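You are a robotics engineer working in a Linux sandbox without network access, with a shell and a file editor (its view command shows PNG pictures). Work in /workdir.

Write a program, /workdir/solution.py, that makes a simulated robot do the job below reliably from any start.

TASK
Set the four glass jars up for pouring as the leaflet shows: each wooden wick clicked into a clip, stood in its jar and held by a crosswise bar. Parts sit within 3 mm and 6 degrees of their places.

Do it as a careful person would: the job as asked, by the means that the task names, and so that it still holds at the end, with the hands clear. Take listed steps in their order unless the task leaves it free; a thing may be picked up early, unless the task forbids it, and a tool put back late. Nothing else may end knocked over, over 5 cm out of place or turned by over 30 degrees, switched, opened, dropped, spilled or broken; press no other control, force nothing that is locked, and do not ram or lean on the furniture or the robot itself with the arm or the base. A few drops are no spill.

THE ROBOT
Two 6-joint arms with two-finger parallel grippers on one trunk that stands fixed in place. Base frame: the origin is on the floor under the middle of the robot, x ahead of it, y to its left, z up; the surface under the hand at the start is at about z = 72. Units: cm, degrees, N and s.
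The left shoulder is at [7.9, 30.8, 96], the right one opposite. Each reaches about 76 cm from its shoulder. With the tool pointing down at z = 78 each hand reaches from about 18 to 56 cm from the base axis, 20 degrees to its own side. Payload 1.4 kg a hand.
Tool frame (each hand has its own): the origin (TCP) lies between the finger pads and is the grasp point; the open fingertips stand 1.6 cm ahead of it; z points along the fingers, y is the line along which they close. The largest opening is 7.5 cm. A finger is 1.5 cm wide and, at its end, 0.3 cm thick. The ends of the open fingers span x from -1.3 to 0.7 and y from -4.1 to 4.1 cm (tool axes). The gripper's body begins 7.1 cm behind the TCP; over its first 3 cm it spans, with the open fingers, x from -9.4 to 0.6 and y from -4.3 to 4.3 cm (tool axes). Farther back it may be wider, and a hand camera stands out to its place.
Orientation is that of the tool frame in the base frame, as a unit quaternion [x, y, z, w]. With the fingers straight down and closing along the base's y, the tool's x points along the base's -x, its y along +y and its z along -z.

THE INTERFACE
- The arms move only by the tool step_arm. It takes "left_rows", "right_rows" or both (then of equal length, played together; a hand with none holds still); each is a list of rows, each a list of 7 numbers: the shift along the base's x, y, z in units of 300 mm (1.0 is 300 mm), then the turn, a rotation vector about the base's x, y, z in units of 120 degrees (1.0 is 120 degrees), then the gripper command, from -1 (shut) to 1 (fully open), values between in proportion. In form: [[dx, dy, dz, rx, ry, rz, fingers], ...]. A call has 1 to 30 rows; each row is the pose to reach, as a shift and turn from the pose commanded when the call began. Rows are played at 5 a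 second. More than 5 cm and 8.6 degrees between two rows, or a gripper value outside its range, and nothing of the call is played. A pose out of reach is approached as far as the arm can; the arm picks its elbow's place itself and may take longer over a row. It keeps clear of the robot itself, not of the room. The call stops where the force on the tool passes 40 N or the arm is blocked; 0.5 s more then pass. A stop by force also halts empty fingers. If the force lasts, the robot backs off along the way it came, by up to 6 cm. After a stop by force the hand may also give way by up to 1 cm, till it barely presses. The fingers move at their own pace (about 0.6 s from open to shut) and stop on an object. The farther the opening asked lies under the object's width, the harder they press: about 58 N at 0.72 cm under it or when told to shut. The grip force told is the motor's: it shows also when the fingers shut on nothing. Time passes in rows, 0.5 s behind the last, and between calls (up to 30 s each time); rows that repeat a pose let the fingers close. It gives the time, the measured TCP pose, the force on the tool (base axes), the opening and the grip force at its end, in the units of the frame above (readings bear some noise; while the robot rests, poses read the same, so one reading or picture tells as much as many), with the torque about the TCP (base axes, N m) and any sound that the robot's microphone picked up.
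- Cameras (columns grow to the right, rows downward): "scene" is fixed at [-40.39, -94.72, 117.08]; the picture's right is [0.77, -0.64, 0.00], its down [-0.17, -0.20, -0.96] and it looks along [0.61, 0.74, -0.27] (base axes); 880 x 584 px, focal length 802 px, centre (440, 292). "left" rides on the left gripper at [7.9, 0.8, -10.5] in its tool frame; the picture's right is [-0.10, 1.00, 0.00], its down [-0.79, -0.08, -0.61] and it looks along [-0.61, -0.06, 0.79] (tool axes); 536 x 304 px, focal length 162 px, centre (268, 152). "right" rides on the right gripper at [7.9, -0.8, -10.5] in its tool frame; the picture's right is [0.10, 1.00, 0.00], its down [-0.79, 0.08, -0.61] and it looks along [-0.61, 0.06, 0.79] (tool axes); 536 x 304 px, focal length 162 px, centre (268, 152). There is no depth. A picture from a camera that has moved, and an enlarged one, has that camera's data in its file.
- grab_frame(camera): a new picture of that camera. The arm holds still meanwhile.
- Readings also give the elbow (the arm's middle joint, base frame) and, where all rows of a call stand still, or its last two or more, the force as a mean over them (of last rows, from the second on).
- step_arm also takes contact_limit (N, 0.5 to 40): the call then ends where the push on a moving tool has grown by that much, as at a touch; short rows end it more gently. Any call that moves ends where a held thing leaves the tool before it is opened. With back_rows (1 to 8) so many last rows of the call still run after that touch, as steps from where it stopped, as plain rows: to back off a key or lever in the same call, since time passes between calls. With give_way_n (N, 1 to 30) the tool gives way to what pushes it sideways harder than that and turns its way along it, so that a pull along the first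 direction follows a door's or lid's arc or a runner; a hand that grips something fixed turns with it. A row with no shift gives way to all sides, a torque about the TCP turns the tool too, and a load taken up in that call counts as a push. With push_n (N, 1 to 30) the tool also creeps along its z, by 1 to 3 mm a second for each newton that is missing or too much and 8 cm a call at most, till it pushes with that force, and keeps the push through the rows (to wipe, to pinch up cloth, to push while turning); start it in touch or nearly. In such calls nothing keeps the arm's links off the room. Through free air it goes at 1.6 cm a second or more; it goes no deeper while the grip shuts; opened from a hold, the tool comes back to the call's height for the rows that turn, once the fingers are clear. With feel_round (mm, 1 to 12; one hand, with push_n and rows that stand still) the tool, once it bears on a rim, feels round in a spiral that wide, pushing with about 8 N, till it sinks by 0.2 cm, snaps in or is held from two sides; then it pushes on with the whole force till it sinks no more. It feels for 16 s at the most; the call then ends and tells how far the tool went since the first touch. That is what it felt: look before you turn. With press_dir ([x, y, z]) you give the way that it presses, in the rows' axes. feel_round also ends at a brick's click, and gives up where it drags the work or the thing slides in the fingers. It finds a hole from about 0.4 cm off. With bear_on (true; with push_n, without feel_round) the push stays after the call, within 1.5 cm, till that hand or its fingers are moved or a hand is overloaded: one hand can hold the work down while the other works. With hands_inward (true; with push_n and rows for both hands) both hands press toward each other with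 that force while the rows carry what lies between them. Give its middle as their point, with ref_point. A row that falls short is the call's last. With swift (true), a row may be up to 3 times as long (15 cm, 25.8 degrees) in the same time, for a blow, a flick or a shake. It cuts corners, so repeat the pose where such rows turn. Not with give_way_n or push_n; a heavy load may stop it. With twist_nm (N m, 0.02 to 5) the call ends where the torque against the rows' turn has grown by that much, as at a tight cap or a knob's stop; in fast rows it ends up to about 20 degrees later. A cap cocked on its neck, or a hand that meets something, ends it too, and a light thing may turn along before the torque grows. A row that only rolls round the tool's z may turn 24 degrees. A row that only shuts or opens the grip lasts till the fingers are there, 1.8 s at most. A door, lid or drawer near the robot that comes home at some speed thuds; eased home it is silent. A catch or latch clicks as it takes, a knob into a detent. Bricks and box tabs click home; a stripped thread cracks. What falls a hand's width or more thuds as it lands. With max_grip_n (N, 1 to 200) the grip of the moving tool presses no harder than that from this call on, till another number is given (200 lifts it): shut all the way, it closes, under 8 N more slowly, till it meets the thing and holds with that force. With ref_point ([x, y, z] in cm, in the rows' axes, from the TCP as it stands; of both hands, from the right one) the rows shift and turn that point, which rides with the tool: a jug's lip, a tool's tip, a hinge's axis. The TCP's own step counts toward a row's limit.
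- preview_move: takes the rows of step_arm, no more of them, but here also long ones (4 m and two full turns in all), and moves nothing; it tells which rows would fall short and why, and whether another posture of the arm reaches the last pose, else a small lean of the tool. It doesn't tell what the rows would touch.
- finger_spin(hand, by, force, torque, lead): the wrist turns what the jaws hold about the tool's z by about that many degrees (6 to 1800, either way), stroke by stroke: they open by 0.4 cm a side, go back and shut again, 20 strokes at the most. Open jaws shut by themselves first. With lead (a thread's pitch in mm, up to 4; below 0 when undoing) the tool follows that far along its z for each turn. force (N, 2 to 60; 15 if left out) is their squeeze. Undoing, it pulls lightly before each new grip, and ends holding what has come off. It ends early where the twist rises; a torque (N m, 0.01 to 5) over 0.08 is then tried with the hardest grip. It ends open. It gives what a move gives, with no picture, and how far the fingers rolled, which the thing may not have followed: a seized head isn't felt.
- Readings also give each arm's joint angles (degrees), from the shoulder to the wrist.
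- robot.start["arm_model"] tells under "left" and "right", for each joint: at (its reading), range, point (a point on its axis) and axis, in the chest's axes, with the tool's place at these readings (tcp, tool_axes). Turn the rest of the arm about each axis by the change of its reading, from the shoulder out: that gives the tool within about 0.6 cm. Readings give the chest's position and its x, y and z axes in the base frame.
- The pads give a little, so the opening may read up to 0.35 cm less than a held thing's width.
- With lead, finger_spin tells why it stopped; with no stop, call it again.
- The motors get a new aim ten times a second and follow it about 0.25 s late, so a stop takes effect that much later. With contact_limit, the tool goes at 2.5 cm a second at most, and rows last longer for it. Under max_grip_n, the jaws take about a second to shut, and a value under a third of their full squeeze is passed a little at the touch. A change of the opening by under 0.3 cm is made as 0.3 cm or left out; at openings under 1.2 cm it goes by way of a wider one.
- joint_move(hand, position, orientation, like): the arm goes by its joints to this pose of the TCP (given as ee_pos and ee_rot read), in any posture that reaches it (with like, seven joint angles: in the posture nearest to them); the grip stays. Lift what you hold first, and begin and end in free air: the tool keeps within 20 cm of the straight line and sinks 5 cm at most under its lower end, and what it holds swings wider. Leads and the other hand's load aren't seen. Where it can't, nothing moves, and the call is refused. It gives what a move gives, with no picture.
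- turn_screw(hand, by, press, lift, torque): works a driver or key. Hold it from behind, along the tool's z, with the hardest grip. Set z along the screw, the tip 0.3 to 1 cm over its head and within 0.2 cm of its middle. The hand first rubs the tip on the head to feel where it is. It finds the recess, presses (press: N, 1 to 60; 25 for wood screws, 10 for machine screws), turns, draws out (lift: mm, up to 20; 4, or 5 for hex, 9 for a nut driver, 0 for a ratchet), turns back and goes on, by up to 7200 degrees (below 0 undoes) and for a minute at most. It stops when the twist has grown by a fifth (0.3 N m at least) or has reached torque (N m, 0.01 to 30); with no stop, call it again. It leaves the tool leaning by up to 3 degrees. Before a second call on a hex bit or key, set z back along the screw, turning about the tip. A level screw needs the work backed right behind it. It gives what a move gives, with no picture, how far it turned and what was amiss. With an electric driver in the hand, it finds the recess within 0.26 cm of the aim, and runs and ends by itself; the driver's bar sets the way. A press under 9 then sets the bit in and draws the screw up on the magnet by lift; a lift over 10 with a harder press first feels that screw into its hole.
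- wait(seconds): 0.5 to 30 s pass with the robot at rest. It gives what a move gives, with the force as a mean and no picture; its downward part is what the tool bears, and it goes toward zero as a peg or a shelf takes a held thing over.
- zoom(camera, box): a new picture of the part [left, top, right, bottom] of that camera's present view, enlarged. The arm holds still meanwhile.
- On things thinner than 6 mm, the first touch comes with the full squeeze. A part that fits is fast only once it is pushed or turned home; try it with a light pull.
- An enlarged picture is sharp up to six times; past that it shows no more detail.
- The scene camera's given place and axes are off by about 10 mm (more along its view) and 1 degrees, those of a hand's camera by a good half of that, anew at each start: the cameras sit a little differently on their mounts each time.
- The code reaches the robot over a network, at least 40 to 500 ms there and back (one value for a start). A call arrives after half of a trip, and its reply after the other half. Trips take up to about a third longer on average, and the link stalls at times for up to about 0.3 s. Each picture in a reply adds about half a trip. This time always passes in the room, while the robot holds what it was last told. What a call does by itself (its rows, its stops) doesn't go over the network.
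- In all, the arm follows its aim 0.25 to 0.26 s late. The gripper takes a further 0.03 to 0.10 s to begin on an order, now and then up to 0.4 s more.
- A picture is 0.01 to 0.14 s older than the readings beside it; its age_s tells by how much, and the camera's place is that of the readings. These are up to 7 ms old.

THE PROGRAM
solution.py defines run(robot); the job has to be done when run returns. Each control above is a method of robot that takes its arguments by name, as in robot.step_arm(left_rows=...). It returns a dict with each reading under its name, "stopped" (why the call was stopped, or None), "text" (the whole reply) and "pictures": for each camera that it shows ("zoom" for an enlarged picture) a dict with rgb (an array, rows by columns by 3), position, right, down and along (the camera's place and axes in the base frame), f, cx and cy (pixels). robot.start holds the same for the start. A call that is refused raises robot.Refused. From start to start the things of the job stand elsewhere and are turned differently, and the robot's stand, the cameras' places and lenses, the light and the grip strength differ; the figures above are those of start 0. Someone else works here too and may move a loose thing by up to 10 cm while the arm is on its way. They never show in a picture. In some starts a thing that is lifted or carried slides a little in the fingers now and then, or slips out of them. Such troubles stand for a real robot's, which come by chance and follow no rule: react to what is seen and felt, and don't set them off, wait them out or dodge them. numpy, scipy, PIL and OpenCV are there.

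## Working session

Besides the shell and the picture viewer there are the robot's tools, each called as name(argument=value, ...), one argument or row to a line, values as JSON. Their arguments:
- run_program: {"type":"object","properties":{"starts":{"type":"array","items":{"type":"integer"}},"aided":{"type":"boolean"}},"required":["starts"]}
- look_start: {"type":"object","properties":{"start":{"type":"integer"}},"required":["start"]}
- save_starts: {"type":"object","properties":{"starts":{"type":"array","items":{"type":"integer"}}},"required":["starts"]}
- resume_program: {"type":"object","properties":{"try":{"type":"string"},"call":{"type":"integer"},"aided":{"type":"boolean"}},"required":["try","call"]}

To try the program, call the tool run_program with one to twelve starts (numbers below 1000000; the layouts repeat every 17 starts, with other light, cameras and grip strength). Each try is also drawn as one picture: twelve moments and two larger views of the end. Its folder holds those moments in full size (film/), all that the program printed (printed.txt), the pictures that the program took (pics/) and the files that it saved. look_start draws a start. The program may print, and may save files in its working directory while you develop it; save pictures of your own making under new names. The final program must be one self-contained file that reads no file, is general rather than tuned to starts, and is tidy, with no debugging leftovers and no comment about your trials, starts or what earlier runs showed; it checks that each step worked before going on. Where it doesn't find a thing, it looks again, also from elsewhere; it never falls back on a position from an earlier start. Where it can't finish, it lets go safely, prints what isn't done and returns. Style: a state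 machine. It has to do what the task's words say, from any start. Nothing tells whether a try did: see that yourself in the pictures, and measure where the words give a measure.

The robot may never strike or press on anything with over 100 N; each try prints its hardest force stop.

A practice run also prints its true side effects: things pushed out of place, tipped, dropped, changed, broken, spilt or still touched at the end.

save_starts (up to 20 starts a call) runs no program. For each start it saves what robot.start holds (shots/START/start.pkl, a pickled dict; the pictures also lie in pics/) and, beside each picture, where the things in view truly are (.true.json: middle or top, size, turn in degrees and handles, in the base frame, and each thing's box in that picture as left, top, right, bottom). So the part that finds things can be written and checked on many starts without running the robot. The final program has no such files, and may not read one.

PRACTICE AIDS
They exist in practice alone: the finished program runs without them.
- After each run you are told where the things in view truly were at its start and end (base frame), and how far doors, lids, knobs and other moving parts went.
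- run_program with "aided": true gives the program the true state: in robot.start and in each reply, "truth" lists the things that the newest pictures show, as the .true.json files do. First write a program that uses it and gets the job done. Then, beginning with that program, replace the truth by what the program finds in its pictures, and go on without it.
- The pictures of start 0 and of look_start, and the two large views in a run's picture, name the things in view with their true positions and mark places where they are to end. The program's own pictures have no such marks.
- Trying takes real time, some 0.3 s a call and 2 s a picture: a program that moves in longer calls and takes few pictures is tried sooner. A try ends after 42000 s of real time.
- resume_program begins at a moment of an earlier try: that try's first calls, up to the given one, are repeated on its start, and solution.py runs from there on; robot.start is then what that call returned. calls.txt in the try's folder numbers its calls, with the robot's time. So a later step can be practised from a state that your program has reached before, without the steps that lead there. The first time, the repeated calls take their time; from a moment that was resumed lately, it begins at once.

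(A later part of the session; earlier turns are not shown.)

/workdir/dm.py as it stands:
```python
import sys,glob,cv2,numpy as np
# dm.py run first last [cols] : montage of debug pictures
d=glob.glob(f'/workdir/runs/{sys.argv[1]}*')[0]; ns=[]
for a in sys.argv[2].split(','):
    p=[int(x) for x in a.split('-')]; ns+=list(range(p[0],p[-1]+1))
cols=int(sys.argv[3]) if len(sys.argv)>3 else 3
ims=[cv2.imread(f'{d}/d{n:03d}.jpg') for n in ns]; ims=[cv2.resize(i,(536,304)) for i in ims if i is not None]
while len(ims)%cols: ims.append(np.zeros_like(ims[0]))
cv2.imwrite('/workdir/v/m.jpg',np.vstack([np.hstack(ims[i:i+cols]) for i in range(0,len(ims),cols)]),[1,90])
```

```bash
cd /workdir && grep -v miss runs/026_start43/dbg.txt | cut -c1-900; python3 dm.py 026 1-11 3
```

```text
[0 c0] ['stopped', 'text', 'clock', 'left_ee_pos', 'left_ee_rot', 'left_contact_force', 'left_ft_torque', 'left_width', 'left_grip_force', 'left_joint angles', 'left_elbow', 'right_ee_pos', 'right_ee_rot', 'right_contact_force', 'right_ft_torque', 'right_width', 'right_grip_force', 'right_joint angles', 'right_elbow', "left joints allow a turn about the tool's z of", 'chest position', 'chest axes', 'truth', 'pictures', 'arm_model']
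[0 c0] no model
[0 c0] calibrate left 0.8 [-0.15  0.14 -0.24 -0.53 -0.51 -0.04]
[0 c0] [{'name': 'glass jar', 'centre': [40.5, 21.0, 76.4], 'size': [5.6, 5.6, 6.8], 'yaw': -157.0, 'tilt': 0, 'foot_top_z': [73.0, 79.8]}, {'name': 'glass jar', 'centre': [39.3, 12.8, 76.4], 'size': [5.6, 5.6, 6.8], 'yaw': -76.0, 'tilt': 0, 'foot_top_z': [73.0, 79.8]}, {'name': 'glass jar', 'centre': [38.1, 4.7, 76.4], 'size': [5.6, 5.6, 6.8], 'yaw': -137.0, 'tilt': 0, 'foot_top_z': [73.0, 79.8]}, {'name': 'glass jar', 'centre': [43.8, 42.8, 75.6], 'size': [5.6, 5.6, 6.8], 'yaw': -90.0, 'tilt': 83, 'foot_top_z': [72.3, 78.8]}]
[0 c0] skip 0 0
[5 c0] skip 90 -30
[7 c0] skip -90 35
[7 c0] skip -90 20[ WARN:0@0.019] global loadsave.cpp:275 findDecoder imread_('/workdir/runs/026_start43/d008.jpg'): can't open/read file: check file path/integrity
[ WARN:0@0.019] global loadsave.cpp:275 findDecoder imread_('/workdir/runs/026_start43/d009.jpg'): can't open/read file: check file path/integrity
[ WARN:0@0.019] global loadsave.cpp:275 findDecoder imread_('/workdir/runs/026_start43/d010.jpg'): can't open/read file: check file path/integrity
[ WARN:0@0.019] global loadsave.cpp:275 findDecoder imread_('/workdir/runs/026_start43/d011.jpg'): can't open/read file: check file path/integrity
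```

View /workdir/v/m.jpg

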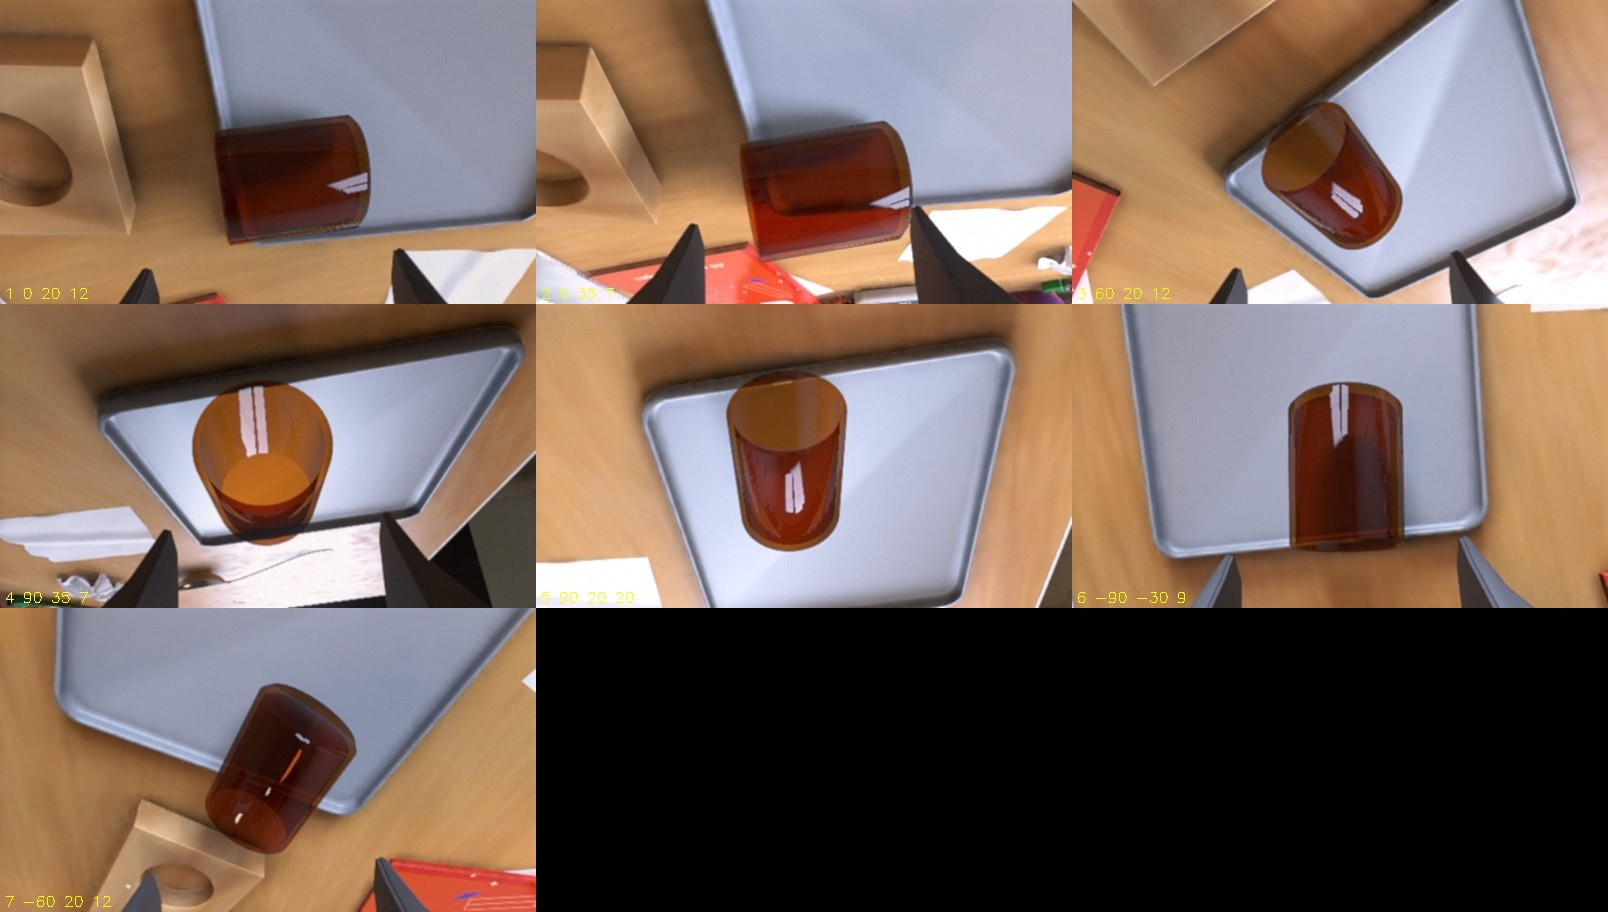

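resume_program(
  try="024_start38",
  call=79,
  aided=true,
)

```text
start 38: the program ran to its end; ended at 134 s after 26 calls; force stops 0; side effects: none; picture: runs/027_start38/film.png
truly, at the start (base frame, cm): pouring jig middle [45.7, 9.0, 73.4], turned -96.0 degrees; glass jar middle [43.1, 42.9, 75.8], turned 100.0 degrees; wick clip middle [48.8, -14.5, 73.4], turned 108.0 degrees; centring bar middle [34.4, -13.7, 73.2], turned -16.0 degrees; glass jar middle [41.9, 34.4, 75.8], turned -90.0 degrees; wick clip middle [46.7, -20.9, 73.4], turned -3.0 degrees; centring bar middle [38.5, -20.4, 73.6], turned -3.0 degrees; glass jar middle [51.1, 34.4, 75.8], turned -90.0 degrees; wick clip middle [46.4, -26.3, 73.4], turned -3.0 degrees; centring bar middle [38.1, -25.8, 73.6], turned -3.0 degrees; glass jar middle [51.1, 43.6, 75.8], turned -90.0 degrees; wick clip middle [46.9, -32.7, 73.4], turned 31.0 degrees; centring bar middle [40.4, -34.7, 73.2], turned 138.0 degrees; wooden wick middle [53.1, -15.7, 77.5], turned -3.0 degrees; wooden wick middle [52.7, -21.3, 77.5], turned -3.0 degrees; wooden wick middle [52.4, -26.5, 77.5], turned -3.0 degrees
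truly, at the end (base frame, cm): pouring jig middle [45.7, 9.0, 73.4], turned -96.0 degrees; glass jar middle [43.1, 42.9, 75.8], turned 100.0 degrees; wick clip middle [48.8, -14.5, 73.4], turned 108.0 degrees; centring bar middle [34.4, -13.7, 73.2], turned -16.0 degrees; glass jar middle [37.5, 27.2, 76.0], turned -48.0 degrees; wick clip middle [46.7, -20.9, 73.4], turned -3.0 degrees; centring bar middle [38.5, -20.4, 73.6], turned -3.0 degrees; glass jar middle [44.4, -3.2, 76.4], turned -139.0 degrees; wick clip middle [46.4, -26.3, 73.4], turned -3.0 degrees; centring bar middle [38.1, -25.8, 73.6], turned -3.0 degrees; glass jar middle [51.1, 43.6, 75.8], turned -90.0 degrees; wick clip middle [46.9, -32.7, 73.4], turned 31.0 degrees; centring bar middle [40.4, -34.7, 73.2], turned 138.0 degrees; wooden wick middle [53.1, -15.7, 77.5], turned -3.0 degrees; wooden wick middle [52.7, -21.3, 77.5], turned -3.0 degrees; wooden wick middle [52.4, -26.5, 77.5], turned -3.0 degrees
```

```bash
cd /workdir; grep -v miss runs/027_start38/dbg.txt | tail -n +3 | cut -c1-700; python3 dm.py 027 1-11 3 2>/dev/null
```

```text
[0 c0] calibrate left 0.83 [ 0.21 -0.01 -0.66 -0.29  0.11  0.04]
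[0 c0] [{'name': 'glass jar', 'centre': [43.1, 42.9, 75.8], 'size': [5.6, 5.6, 6.8], 'yaw': 100.0, 'tilt': 0, 'foot_top_z': [72.4, 79.2]}, {'name': 'glass jar', 'centre': [37.5, 27.2, 76.0], 'size': [5.6, 5.6, 6.8], 'yaw': -48.0, 'tilt': 19, 'foot_top_z': [71.5, 80.5]}, {'name': 'glass jar', 'centre': [44.4, -3.2, 76.4], 'size': [5.6, 5.6, 6.8], 'yaw': -139.0, 'tilt': 0, 'foot_top_z': [73.0, 79.8]}, {'name': 'glass jar', 'centre': [51.1, 43.6, 75.8], 'size': [5.6, 5.6, 6.8], 'yaw': -90.0, 'tilt': 0, 'foot_top_z': [72.4, 79.2]}]
[2 c0] skip 0 35
[3 c0] skip 90 35
```

View /workdir/v/m.jpg

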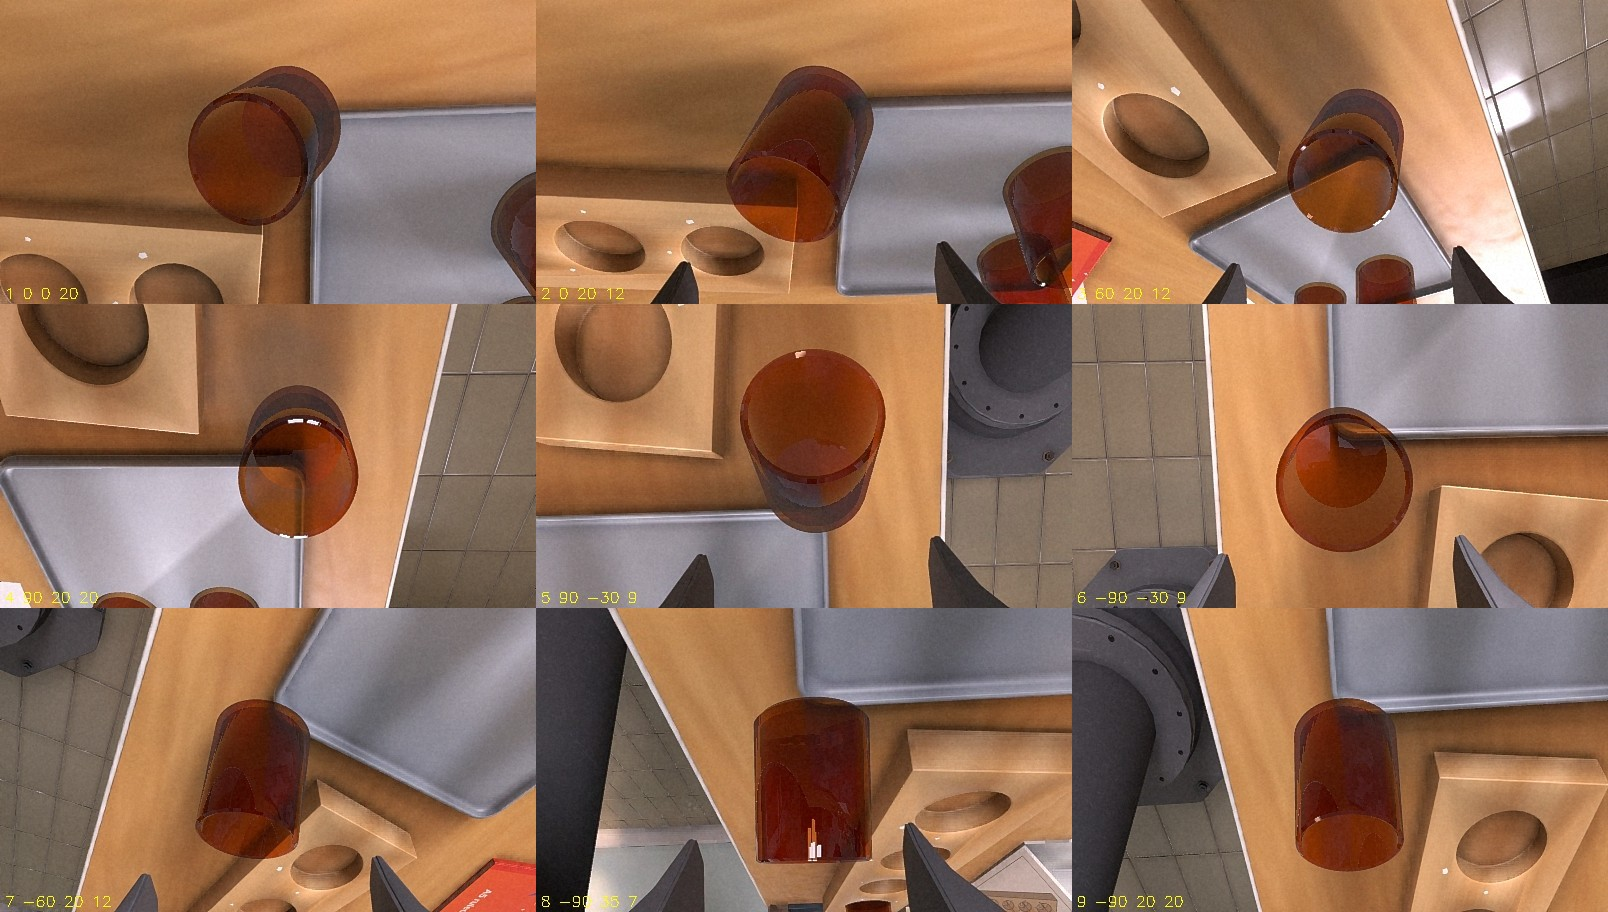

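```bash
cd /workdir && ls && cat build.sh && wc -l src/* && cat src/geo.py src/arm.py
```

```text
__pycache__
an_ident.py
an_ident2.py
an_kin.py
an_kin2.py
an_kin3.py
an_move.py
build.sh
dev.py
dm.py
dz.py
ed.py
f_fing.py
f_fing2.py
f_fing3.py
f_jar.py
f_jig.py
f_jig2.py
f_parts.py
f_rack.py
lay.py
mont.py
old
ov.py
pics
plan_test.py
runs
scan_test.py
sheet.py
shots
slit_test.py
solution.py
src
st.py
start0
t1.py
t2.py
v
#!/bin/bash
# ./build.sh [extra parts]  : debug build;   ./build.sh final : stripped build
cd /workdir; P="geo arm view shape models hand scene sight job"
if [ "$1" = final ]; then for p in $P; do grep -v '#D$' src/$p.py; done > solution.py
else for p in $P dbg "$@"; do cat src/$p.py; done > solution.py; fi
python3 -m py_compile solution.py
   188 src/arm.py
    30 src/dbg.py
   142 src/geo.py
   103 src/hand.py
   542 src/job.py
   262 src/models.py
   264 src/scene.py
   230 src/shape.py
   184 src/sight.py
    38 src/t_body.py
    17 src/t_hyst.py
    32 src/t_ident.py
    18 src/t_j4.py
    22 src/t_kin.py
    50 src/t_move.py
    39 src/t_pics.py
    29 src/t_pics2.py
    18 src/t_ring.py
    20 src/t_snap.py
    26 src/t_survey.py
    68 src/t_wick.py
    58 src/view.py
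  2380 total
import math
from collections import Counter
from contextlib import suppress
from dataclasses import dataclass, field, replace

import cv2
import numpy as np
from scipy import linalg, ndimage
from scipy.spatial import ConvexHull
from scipy.spatial.transform import Rotation

X, Y, Z = np.eye(3)


def unit(v):
    v = np.asarray(v, float)
    return v / max(np.linalg.norm(v), 1e-12)


def rot(vector):
    """Rotation matrix of a rotation vector (radians)."""
    return cv2.Rodrigues(np.asarray(vector, float))[0]


def rot_vector(matrix):
    return Rotation.from_matrix(matrix).as_rotvec()


def turn(axis, degrees):
    return rot(np.asarray(axis, float) * math.radians(degrees))


def pose(rotation=None, place=(0, 0, 0)):
    result = np.eye(4)
    if rotation is not None:
        result[:3, :3] = rotation
    result[:3, 3] = place
    return result


def shift(x, y, z):
    return pose(None, (x, y, z))


def inverse(t):
    return pose(t[:3, :3].T, -t[:3, :3].T @ t[:3, 3])


def apply(t, points):
    return np.asarray(points, float) @ t[:3, :3].T + t[:3, 3]


def gap(a, b):
    """Shift (cm) and turn (radians) from pose a to pose b, in the outer axes."""
    return np.r_[b[:3, 3] - a[:3, 3], rot_vector(b[:3, :3] @ a[:3, :3].T)]


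def moved(t, step):
    return pose(rot(step[3:]) @ t[:3, :3], t[:3, 3] + step[:3])


def raised(t, height):
    return shift(0, 0, height) @ t


def tilt(t):
    """How far a pose's z axis leans from the vertical, in degrees."""
    return math.degrees(math.acos(np.clip(t[2, 2], -1, 1)))


def upright(x, y, z, yaw):
    return pose(turn(Z, yaw), (x, y, z))


def apart(a, b):
    """The level distance between two poses."""
    return float(np.linalg.norm(a[:2, 3] - b[:2, 3]))


def heading(t):
    return math.degrees(math.atan2(t[1, 0], t[0, 0]))


def wrap(angle, period=360.0):
    return (angle + period / 2) % period - period / 2


DOWN = np.diag([-1.0, 1.0, -1.0])


def tool_axes(yaw=0.0, lean=0.0):
    """Fingers down, leaning outward by lean about their closing line, then turned by yaw."""
    return turn(Z, yaw) @ turn(Y, -lean) @ DOWN


class Chain:
    """Kinematics of one arm, in the base frame; angles in radians."""
    USED = [0, 1, 3, 4, 5, 6]
    REST = np.radians([0, 45, 80, 50, 90, 0])

    def __init__(self, start, side):
        model = start["arm_model"][side]
        chest = pose(np.array(start["chest axes"], float).T, start["chest position"])
        self.home = np.radians(model["at"])[self.USED]
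        self.limits = np.radians(model["range"])[self.USED]
        self.points = apply(chest, np.array(model["point"])[self.USED])
        self.axes = np.array([unit(chest[:3, :3] @ model["axis"][i]) for i in self.USED])
        axes = Rotation.from_matrix(np.array(model["tool_axes"]).T).as_matrix()
        self.tool = chest @ pose(axes, model["tcp"])
        self.tool[:3, :3] = Rotation.from_matrix(self.tool[:3, :3]).as_matrix()

    def state(self, q):
        """Tool pose, Jacobian and the joints' places at the angles q."""
        r, p = np.eye(3), np.zeros(3)
        axes, points = np.empty((6, 3)), np.empty((6, 3))
        for i in range(6):
            axes[i], points[i] = r @ self.axes[i], r @ self.points[i] + p
            r = r @ rot(self.axes[i] * (q[i] - self.home[i]))
            p = points[i] - r @ self.points[i]
        tool = pose(r, p) @ self.tool
        return tool, np.vstack([np.cross(axes, tool[:3, 3] - points).T, axes.T]), points

    def forward(self, q):
        return self.state(q)[0]

    def solve(self, goal, q):
        """Joint angles near q for the goal pose, and what is left over (cm)."""
        q = np.array(q, float)
        weight = np.array([1, 1, 1, 20, 20, 20.0])
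        for _ in range(40):
            tool, jacobian, _ = self.state(q)
            error = gap(tool, goal) * weight
            left = np.linalg.norm(error)
            if left < 1e-4:
                break
            j = jacobian * weight[:, None]
            step = np.linalg.solve(j.T @ j + np.eye(6) * min(left, 4.0), j.T @ error)
            step *= min(1.0, 0.4 / max(np.abs(step).max(), 1e-9))
            q = np.clip(q + step, self.limits[:, 0], self.limits[:, 1])
            if np.abs(step).max() < 1e-5:
                break
        return q, left


class Trouble(Exception):
    """A step did not come out as it should."""


class Slip(Trouble):
    """The held thing has left the fingers."""


class Astray(Trouble):
    """The jig or the mat is not seen where it was."""

    def __init__(self, base):
        super().__init__(f"the {base.kind.name} is not seen where it was")
        self.base = base


class Arm:
    """One arm. Its soft joints stick, so every move is led by the joints' friction."""
    LEADS = np.radians([[0.38, 0.8, 0.8, 0.5, 0.8, 0.75], [-0.36, -1.9, -0.75, -0.95, -0.7, -0.76]])
    STIFFNESS = np.array([80.0, 80.0, 80.0, 40.0, 10.0, 10.0])
    LEAST = np.radians([0.03, 0.05, 0.05, 0.05, 0.05, 0.1])
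    BACK = math.radians(0.6)
    FULL = 7.5

    def __init__(self, robot, side):
        self.robot, self.side = robot, side
        self.chain = Chain(robot.start, side)
        self.leads, self.wrist_lead = self.LEADS.copy(), math.radians(-1.1)
        self.offset, self.twist = np.zeros(3), np.zeros(3)
        self.read(robot.start)
        self.aim_q = self.q.copy()
        self.opening, self.heard = self.FULL, ""

    def read(self, reply):
        side = self.side
        seen = pose(Rotation.from_quat(reply[side + "_ee_rot"]).as_matrix(), reply[side + "_ee_pos"])
        q = np.radians(reply[side + "_joint angles"])[Chain.USED]
        tool, jacobian, _ = self.chain.state(q)
        weight = np.array([1 / 0.012] * 3 + [1 / 0.0008] * 3)
        a = np.vstack([jacobian * weight[:, None], np.eye(6) / 0.0006])
        self.q = q + np.linalg.lstsq(a, np.r_[gap(tool, seen) * weight, np.zeros(6)], rcond=None)[0]
        self.width = reply[side + "_width"]
        self.force = np.array(reply[side + "_contact_force"], float)  #D

    def fix(self, q):
        """How far the true pose of the tool lies from the one that the angles q tell."""
        return np.r_[self.offset, self.chain.state(q)[1][3:, 3:] @ self.twist]

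    def place_at(self, q):
        return moved(self.chain.forward(q), self.fix(q))

    @property
    def place(self):
        return self.place_at(self.q)

    def mend(self, place):
        """The tool is now known to stand at this pose."""
        tool, jacobian, _ = self.chain.state(self.q)
        step = gap(tool, place)
        self.offset, self.twist = step[:3], np.linalg.solve(jacobian[3:, 3:], step[3:])

    def solve(self, goal, q=None):
        if q is None:
            q = self.chain.solve(goal, Chain.REST)[0]
        return self.chain.solve(moved(goal, -self.fix(q)), q)

    def play(self, aims, opening=None, **options):
        """Play a list of joint aims, one a row."""
        self.opening = self.opening if opening is None else opening
        grip = np.clip(2 * self.opening / self.FULL - 1, -1, 1)
        steps, last = [], self.aim_q
        for q in aims:
            step = gap(self.chain.forward(last), self.chain.forward(q))
            parts = int(max(np.linalg.norm(step[:3]) / 4.4, np.linalg.norm(step[3:]) / 0.13)) + 1
            steps += [last + (q - last) * part / parts for part in range(1, parts + 1)]
            last = q
        self.heard = ""
        for first in range(0, len(steps), 30):
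            origin, batch = self.chain.forward(self.aim_q), steps[first:first + 30]
            rows = [np.r_[gap(origin, self.chain.forward(q)) / np.repeat([30, math.radians(120)], 3), grip] for q in batch]
            reply = self.robot.step_arm(**{self.side + "_rows": np.array(rows).tolist()}, **options)
            self.read(reply)
            self.heard += str(reply.get("heard") or "")
            self.aim_q = self.q.copy() if reply["stopped"] else batch[-1]
            if reply["stopped"]:
                trouble = Slip if "left the tool" in reply["stopped"] else Trouble
                raise trouble(f"the {self.side} arm stopped: {reply['stopped']}")

    def line(self, goals, speed):
        """Joint angles, one set a row, along straight lines through the goals."""
        path, first = [], self.q
        for goal in goals:
            last = self.solve(goal, self.solve(goal)[0])[0]
            start = self.place_at(first)
            way = goal[:3, 3] - start[:3, 3]
            length = max(np.linalg.norm(way), np.abs(last - first).max() * 22)
            count = max(2, math.ceil(length / speed * 6.5))
            for s in np.arange(1, count + 1) / count:
                s = 0.5 * s + 0.5 * s * s * (3 - 2 * s)
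                q = first + (last - first) * s
                path.append(self.solve(pose(self.place_at(q)[:3, :3], start[:3, 3] + way * s), q)[0])
            first = last
        return path

    def lead(self, push):
        """How far the aims must lie off the joints to move them that way; 0 leaves a joint slack."""
        return self.leads.mean(0) + push * (self.leads[0] - self.leads[1]) / 2

    def learn(self, push, miss):
        for row, way in zip(self.leads, (1, -1)):
            row -= np.clip(miss, -0.008, 0.008) * np.where(push == way, 0.45, 0.1 * np.abs(push))
        self.leads = np.clip(self.leads, self.LEADS - 0.025, self.LEADS + 0.025)

    def follow(self, path, opening=None, free=True):
        """Lead the sticking joints along a path and leave them slack at its end; learn from free moves."""
        path = np.array([self.q] + list(path))
        push, aims, mark = np.zeros(6), [], path[0].copy()
        for i in range(1, len(path)):
            ahead = path[min(i + 1, len(path) - 1)] - mark
            going = np.abs(ahead) > self.LEAST
            push = np.where(going, np.sign(ahead), push)
            mark = np.where(going, path[i], mark)
            if i == 1:
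                aims.append(path[0] + self.lead(0.8 * push))
            aims.append(path[i] + self.lead(push))
        self.play(aims + [aims[-1], path[-1] + self.lead(0)], opening)
        note('  miss', np.degrees(self.q - path[-1]), push, gap(self.place_at(path[-1]), self.place)[:3], self.force)  #D
        if free:
            self.learn(push, self.q - path[-1])

    def go(self, *goals, speed=6.0, **options):
        self.follow(self.line(goals, speed), **options)

    def motions(self, point):
        """How a point that rides with the tool moves with each joint."""
        tool, jacobian, _ = self.chain.state(self.q)
        return jacobian[:3] + np.cross(jacobian[3:].T, tool[:3, :3] @ point).T

    def miss(self, point, target, landing):
        """How far a point of the tool lies beside the target: now, or once the shoulder has lowered it."""
        way = apply(self.place, point) - target
        arc = self.motions(point)[:, 1]
        return (way - arc * way[2] / arc[2] * landing)[:2]

    def trim(self, point, target, within, landing):
        """Bring a point of the tool over the target by the base joint and the wrist, which move finest.

        The wrist jumps as it breaks loose, so it always backs off first and comes in from the same side.
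        """
        base, wrist = np.eye(6)[[0, 3]]
        extra = 0.0
        for _ in range(4):
            motions, error = self.motions(point), self.miss(point, target, landing)
            if np.linalg.norm(error) < within:
                return
            flat = (motions[:2] - np.outer(motions[:2, 1], motions[2]) / motions[2, 1] * landing)[:, [0, 3]]
            steps = -np.linalg.solve(flat, error)
            swing, bend = steps * (np.abs(steps) * np.linalg.norm(flat, axis=0) > 0.6 * within)
            start, goal, way = self.q, self.q + swing * base + bend * wrist, np.sign(swing) * base
            extra *= extra * swing > 0
            back = start + self.lead(0.8 * way)
            if bend and bend > -self.BACK:
                back += wrist * (bend + self.BACK + self.lead(1.5)[3] - self.lead(0)[3])
            aim = goal + self.lead(way) + extra * base + bool(bend) * wrist * (self.wrist_lead - self.lead(0))
            self.play([back, back, aim, aim, goal + self.lead(0)])
            self.wrist_lead -= bool(bend) * 0.5 * np.clip(self.q[3] - goal[3], -0.007, 0.007)
            extra += np.sign(swing) * math.radians(0.08) * (abs(self.q[0] - start[0]) < 0.3 * abs(swing))
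            note('  trim', error, np.degrees([swing, bend]), np.degrees(self.q - start), np.degrees(self.wrist_lead))  #D

    def land(self, point, height, force=2.0):
        """Lower a point of the tool to a height by the shoulder alone, and on with a light force."""
        sink, shoulder = -self.motions(point)[2, 1], np.eye(6)[1]
        angle = max(apply(self.place, point)[2] - height, 0.0) / sink + sink / 100 / self.STIFFNESS[1] * force
        aims = [self.q + self.lead(shoulder) + shoulder * part for part in np.linspace(0, angle, 3 + int(angle / 0.006))]
        self.play(aims + aims[-1:])

    def bear(self, q, point, forces):
        """Press a point of the tool down, with one force a row. Only the shoulder is led; the rest stick."""
        each = -self.motions(point)[2] / 100 / self.STIFFNESS
        self.play([q + each * force + self.lead(np.eye(6)[1]) for force in forces])

    def relax(self):
        self.play([self.q + self.lead(0)] * 2)

    def grip(self, opening, rows=4, **options):
        self.play([self.aim_q] * rows, opening, **options)
```

```bash
cd /workdir && cat src/view.py src/shape.py
```

```text
class View:
    """A picture with its camera, whose axes are right, down and along."""

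    def __init__(self, picture, eye=None):
        self.rgb = np.asarray(picture["rgb"])
        axes = np.array([picture["right"], picture["down"], picture["along"]], float).T
        self.told = pose(Rotation.from_matrix(axes).as_matrix(), picture["position"])
        self.eye = self.told if eye is None else eye
        self.f, self.centre = picture["f"], np.array([picture["cx"], picture["cy"]], float) - 0.5
        self.size = np.array(self.rgb.shape[1::-1])
        self.tone = np.log(self.rgb.astype(np.float32) + 24)
        self.hidden = np.zeros(self.rgb.shape[:2], np.uint8)
        self.blurs = {}

    def project(self, points):
        local = (np.asarray(points, float) - self.eye[:3, 3]) @ self.eye[:3, :3]
        return local[..., :2] / np.maximum(local[..., 2:], 1e-3) * self.f + self.centre

    def rays(self, pixels):
        flat = (np.asarray(pixels, float) - self.centre) / self.f
        return np.concatenate([flat, np.ones(flat.shape[:-1] + (1,))], -1) @ self.eye[:3, :3].T

    def on_level(self, pixels, height):
        rays = self.rays(pixels)
        return self.eye[:3, 3] + rays * (height - self.eye[2, 3]) / np.minimum(rays[..., 2:], -1e-3)

    def scale(self, point):
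        """Pixels per centimetre at a point."""
        return self.f / np.maximum((np.asarray(point) - self.eye[:3, 3]) @ self.eye[:3, 2], 1.0)

    def shows(self, pixels, margin=3):
        inside = np.all((pixels >= margin) & (pixels <= self.size - 1 - margin), -1)
        at = np.clip(pixels, 0, self.size - 1).round().astype(int)
        return inside & (self.hidden[at[..., 1], at[..., 0]] == 0)

    def hide(self, corners, margin=0.1):
        """Leave out what a convex body covers."""
        corners = corners[(corners - self.eye[:3, 3]) @ self.eye[:3, 2] > 0.5]
        if len(corners) > 2:
            hull = cv2.convexHull(np.clip(self.project(corners), -9999, 9999).round().astype(np.int32))
            cv2.fillConvexPoly(self.hidden, hull, 1)
            cv2.polylines(self.hidden, [hull], True, 1, 1 + 2 * round(margin * float(self.scale(corners.mean(0)))))

    def soft(self, blur):
        if blur not in self.blurs:
            self.blurs[blur] = cv2.GaussianBlur(self.tone, (0, 0), blur)
        return self.blurs[blur]


def sample(image, pixels):
    """The image's values at an array of pixels."""
    flat = np.asarray(pixels, np.float32).reshape(-1, 2)
    count = len(flat)
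    flat = np.concatenate([flat, np.zeros((-count % 512, 2), np.float32)]).reshape(-1, 512, 2)
    values = cv2.remap(image, flat, None, cv2.INTER_LINEAR, borderMode=cv2.BORDER_REPLICATE)
    return values.reshape((-1,) + image.shape[2:])[:count].reshape(np.shape(pixels)[:-1] + image.shape[2:])


class Shape:
    """Points along the edges of a thing, and the convex blocks that hide them."""

    def __init__(self, step, cell=0.1, middle=(0, 0, 0)):
        self.step, self.cell, self.middle = step, cell, np.array(middle, float)
        self.blocks, self.corners = [], np.zeros((0, 3))
        self.points, self.tangents = np.zeros((0, 3)), np.zeros((0, 3))

    def add(self, points, tangents):
        self.points = np.vstack([self.points, points])
        self.tangents = np.vstack([self.tangents, np.broadcast_to(tangents, np.shape(points))])

    def edge(self, a, b, step=None):
        self.add(*segment(a, b, step or self.step))

    def loop(self, corners, step=None):
        for a, b in zip(corners, np.roll(corners, -1, 0)):
            self.edge(a, b, step)

    def block(self, corners):
        self.blocks.append(np.unique(ConvexHull(corners).equations.round(6), axis=0))
        self.corners = np.vstack([self.corners, corners])

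    def clear(self, points, eye):
        """Which points no block hides from the eye."""
        seen = np.ones(len(points), bool)
        way = eye - points
        way /= np.linalg.norm(way, axis=1, keepdims=True)
        for planes in self.blocks:
            depth = points @ planes[:, :3].T + planes[:, 3] + 0.004
            slope = way @ planes[:, :3].T
            slope = np.where(np.abs(slope) < 1e-9, 1e-9, slope)
            cross = -depth / slope
            enter = np.where(slope < 0, cross, 0).max(1)
            seen &= np.maximum(enter, 0) >= np.where(slope > 0, cross, 1e9).min(1)
        return seen

    def outline(self, eye):
        seen = self.clear(self.points, eye)
        return self.points[seen], self.tangents[seen]


def segment(a, b, step):
    a, b = np.asarray(a, float), np.asarray(b, float)
    count = max(1, round(np.linalg.norm(b - a) / step))
    return a + np.outer((np.arange(count) + 0.5) / count, b - a), np.tile(unit(b - a), (count, 1))


def circle(x, y, z, radius, count):
    angles = (np.arange(count) + 0.5) * 2 * np.pi / count
    c, s = np.cos(angles), np.sin(angles)
    return np.c_[x + radius * c, y + radius * s, np.full(count, z)], np.c_[-s, c, 0 * c]


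def rectangle(x0, x1, y0, y1, z):
    return np.array([(x0, y0, z), (x1, y0, z), (x1, y1, z), (x0, y1, z)], float)


def cuboid(x0, x1, y0, y1, z0, z1):
    return np.vstack([rectangle(x0, x1, y0, y1, z0), rectangle(x0, x1, y0, y1, z1)])


def traces(view, shape, place):
    """The edge points that a view shows of a thing: own points, pixels and normals."""
    points, tangents = shape.outline(apply(inverse(place), view.eye[:3, 3]))
    world = apply(place, points)
    pixels = view.project(world)
    along = view.project(apply(place, points + 0.01 * tangents)) - pixels
    length = np.linalg.norm(along, axis=1)
    keep = view.shows(pixels) & (length > 0.002 * view.scale(world))
    along = along[keep] / length[keep, None]
    return points[keep], pixels[keep], np.c_[-along[:, 1], along[:, 0]]


def edges_near(view, pixels, normals, reach, blur):
    """For each pixel the steps in colour along its normal: offsets and strengths."""
    offsets = np.arange(-math.ceil(reach) - 2, math.ceil(reach) + 2.5, 0.5)
    along = np.c_[normals[:, 1], -normals[:, 0]]
    spots = pixels[:, None] + offsets[None, :, None] * normals[:, None]
    profile = sum(sample(view.soft(blur), spots + k * along[:, None]) for k in (-2, -1, 0, 1, 2)) / 5
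    slope = np.linalg.norm(profile[:, 2:] - profile[:, :-2], axis=2) * view.shows(spots[:, 1:-1], 1)
    left, middle, right = slope[:, :-2], slope[:, 1:-1], slope[:, 2:]
    peak = (middle > left) & (middle >= right) & (left > 0) & (right > 0)
    fine = 0.25 * (left - right) / np.minimum(left - 2 * middle + right, -1e-9)
    strength = np.where(peak, middle * blur, 0)
    order = np.argsort(-strength, 1)[:, :4]
    return np.take_along_axis(offsets[2:-2] + fine * peak, order, 1), np.take_along_axis(strength, order, 1)


@dataclass
class Fit:
    """A thing's pose as fitted to pictures, and the share of its edges that were seen there."""
    place: np.ndarray
    score: float = 0.0
    count = 0  #D


def stiffness(spread, place, pivot):
    """The weights that hold a pose to within spread (3 in cm, 3 in degrees), which is told in the pivot's frame."""
    change = np.eye(6)
    change[:3, 3:] = np.cross(np.eye(3), pivot[:3, 3] - place[:3, 3]).T
    change = np.kron(np.eye(2), pivot[:3, :3].T) @ change
    change /= (np.asarray(spread, float) * np.r_[1, 1, 1, np.radians([1, 1, 1])])[:, None]
    return change.T @ change


def track(views, shape, guess, spread, reaches=(8, 4, 2), start=None, pivot=None):
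    """Fit a shape's edges to the views. spread: how far guess may be off."""
    prior = stiffness(spread, guess, guess if pivot is None else pivot)
    place = guess if start is None else start
    for reach in reaches:
        found = []
        for view in views:
            points, pixels, normals = traces(view, shape, place)
            if len(points):
                offsets, strengths = edges_near(view, pixels, normals, reach, 0.8 if reach < 6 else 1.2)
                found.append((view, points, pixels, normals, offsets, strengths / (strengths + 0.03)))
        if sum(len(f[1]) for f in found) < 8:
            return Fit(place)
        for width in np.geomspace(reach * 0.6, max(reach * 0.25, 0.6), 5):
            matrix, vector, votes = prior.copy(), prior @ gap(place, guess), []
            for view, points, pixels, normals, offsets, strengths in found:
                world = apply(place, points)
                misses = offsets - np.sum((view.project(world) - pixels) * normals, 1)[:, None]
                weights = strengths ** 2 * np.exp(-0.5 * (misses / width) ** 2)
                nearest = weights.argmax(1)[:, None]
                miss, weight = (np.take_along_axis(a, nearest, 1)[:, 0] for a in (misses, weights))
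                local = (world - view.eye[:3, 3]) @ view.eye[:3, :3]
                pull = np.c_[normals, -np.sum(normals * local[:, :2], 1) / local[:, 2]] * view.f / local[:, 2:]
                pull = pull @ view.eye[:3, :3].T
                rows = np.c_[pull, np.cross(world - place[:3, 3], pull)]
                trust = weight / (1.5 + width) ** 2
                matrix += rows.T @ (rows * trust[:, None])
                vector += rows.T @ (trust * miss)
                votes.append(np.max(strengths * np.exp(-0.5 * (misses / 0.9) ** 2), 1))
            place = moved(place, np.linalg.solve(matrix, vector))
    votes, normals = np.concatenate(votes), np.vstack([f[3] for f in found])
    seen, every = normals.T @ (normals * votes[:, None]), normals.T @ normals
    least = linalg.eigh(seen + 2 * votes.mean() * np.eye(2), every + 2 * np.eye(2))[0][0]
    fit = Fit(place, (votes.mean() + least) / 2 * min(1.0, len(votes) / (0.2 * len(shape.points))))
    fit.count, fit.scatter = len(votes), np.linalg.inv(matrix)  #D
    return fit


def balance(directions):
    """Weights that add up to one and give the edges of either way an equal say."""
    spread = directions.T @ directions + 0.02 * len(directions) * np.eye(2) + 1e-9
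    weights = np.sum(directions @ np.linalg.inv(spread) * directions, 1)
    return weights / max(weights.sum(), 1e-9)


def edge_field(view, xs, ys, height, cell):
    """The directions (as doubled angles) of the picture's edges on a level grid."""
    grid = np.stack(np.broadcast_arrays(xs[None, :], ys[:, None], height), -1)
    pixels = view.project(grid)
    blur = float(np.clip(round(0.5 * cell * float(view.scale(grid.mean((0, 1)))), 1), 0.6, 4))
    flat = sample(view.soft(blur), pixels)
    gx, gy = (cv2.Sobel(flat, cv2.CV_32F, *order) / 8 for order in ((1, 0), (0, 1)))
    power = np.sum(gx * gx + gy * gy, 2)
    ways = np.dstack([np.sum(gx * gx - gy * gy, 2), np.sum(2 * gx * gy, 2)]) / (power + 0.04 ** 2)[..., None]
    return cv2.GaussianBlur((ways * view.shows(pixels, 2)[..., None]).astype(np.float32), (0, 0), 0.7)


def sweep(view, shape, guess, half, yaws, cell, count):
    """Places within half of guess, turned by yaws, where the picture's edges match the shape's.

    The shape is cut into level slices, and each is matched on its own plane.
    """
    eye, middle = view.eye[:3, 3], apply(guess, shape.middle)
    places = [pose(turn(Z, yaw) @ guess[:3, :3], guess[:3, 3]) for yaw in yaws]
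    outlines = [shape.outline(apply(inverse(place), eye)) for place in places]
    points = np.vstack([apply(place, outline[0]) for place, outline in zip(places, outlines)])
    tangents = np.vstack([outline[1] @ place[:3, :3].T for place, outline in zip(places, outlines)])
    owners = np.repeat(np.arange(len(places)), [len(outline[0]) for outline in outlines])
    weights = np.concatenate([balance(tangents[owners == k, :2]) for k in range(len(places))])
    weights = 0.8 * weights + 0.2 / np.bincount(owners)[owners]
    span = np.ceil(np.broadcast_to(half, 2) / cell).astype(int)
    thickness = 2.5 * max(eye[2] - middle[2], 5) / span.max()
    slices = ((points[:, 2].max() - points[:, 2]) / thickness).astype(int)
    scores = np.zeros((len(places), 2 * span[1] + 1, 2 * span[0] + 1), np.float32)
    for part in (slices == index for index in np.unique(slices)):
        height = points[part, 2].mean()
        a, b = (eye[:2] + e[:, :2] * (height - eye[2]) / np.minimum(e[:, 2:], -2)
                for e in (points[part] - eye, points[part] + 0.01 * tangents[part] - eye))
        angles = 2 * np.arctan2(*(b - a).T[::-1])
        cells = np.round((a - middle[:2]) / cell).astype(int)
        low, high = cells.min(0), cells.max(0)
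        kernels = np.zeros((len(places), *(high - low + 1)[::-1], 2), np.float32)
        np.add.at(kernels, (owners[part], *(cells - low).T[::-1]), -np.c_[np.cos(angles), np.sin(angles)] * weights[part, None])
        xs, ys = (middle[i] + cell * np.arange(low[i] - span[i], high[i] + span[i] + 1) for i in (0, 1))
        edges = edge_field(view, xs, ys, height, cell)
        scores += np.array([cv2.matchTemplate(edges, kernel, cv2.TM_CCORR) for kernel in kernels])
    peaks = np.argwhere(scores == ndimage.maximum_filter(scores, (3, 5, 5)))
    peaks = peaks[np.argsort(-scores[tuple(peaks.T)])[:count]]
    return [Fit(shift((i - span[0]) * cell, (j - span[1]) * cell, 0) @ places[k], scores[k, j, i]) for k, j, i in peaks]


def candidates(view, shape, guess, spread, half, yaws=(0,), count=4, cell=None):
    """Fits of a shape within half of guess."""
    scale = float(view.scale(apply(guess, shape.middle)))
    cell = cell or max(shape.cell, 1.2 / scale)
    reach = float(np.clip(2.5 * cell * scale, 5, 12))
    return [track([view], shape, rough.place, spread, (reach, 0.5 * reach + 1, 3, 2))
            for rough in sweep(view, shape, guess, half, yaws, cell, count)]


def best(fits):
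    return max(fits, key=lambda fit: fit.score)


def polish(view, shape, fit, guess, spread):
    """A middling fit may have caught the wrong edges: try again from nearer, from farther and from beside it."""
    if not 0.3 < fit.score < 0.7:
        return fit
    middle = apply(fit.place, shape.middle)
    axes = turn(Z, math.degrees(gap(guess, fit.place)[5])) @ guess[:3, :3]
    place, ray = pose(axes, middle - axes @ shape.middle), middle - view.eye[:3, 3]
    steps = [ray * share for share in (-0.06, -0.03, 0.03, 0.06)]
    steps += [axes @ way * length for way, length in ((X, -0.5), (X, 0.5), (X, -0.2), (X, 0.2), (Y, -0.25), (Y, 0.25))]
    other = best([track([view], shape, pose(None, step) @ place, spread, (7, 4, 2)) for step in steps])
    return other if other.score > fit.score + 0.03 else fit


def locate(view, shape, guess, spread, half=0.0, yaws=(0,), count=4):
    """The best fit of a shape at guess or within half of it."""
    fits = [track([view], shape, guess, spread, (10, 6, 3, 2))]
    fits += candidates(view, shape, guess, spread, half, yaws, count) if half else []
    return polish(view, shape, best(fits), guess, spread)
```

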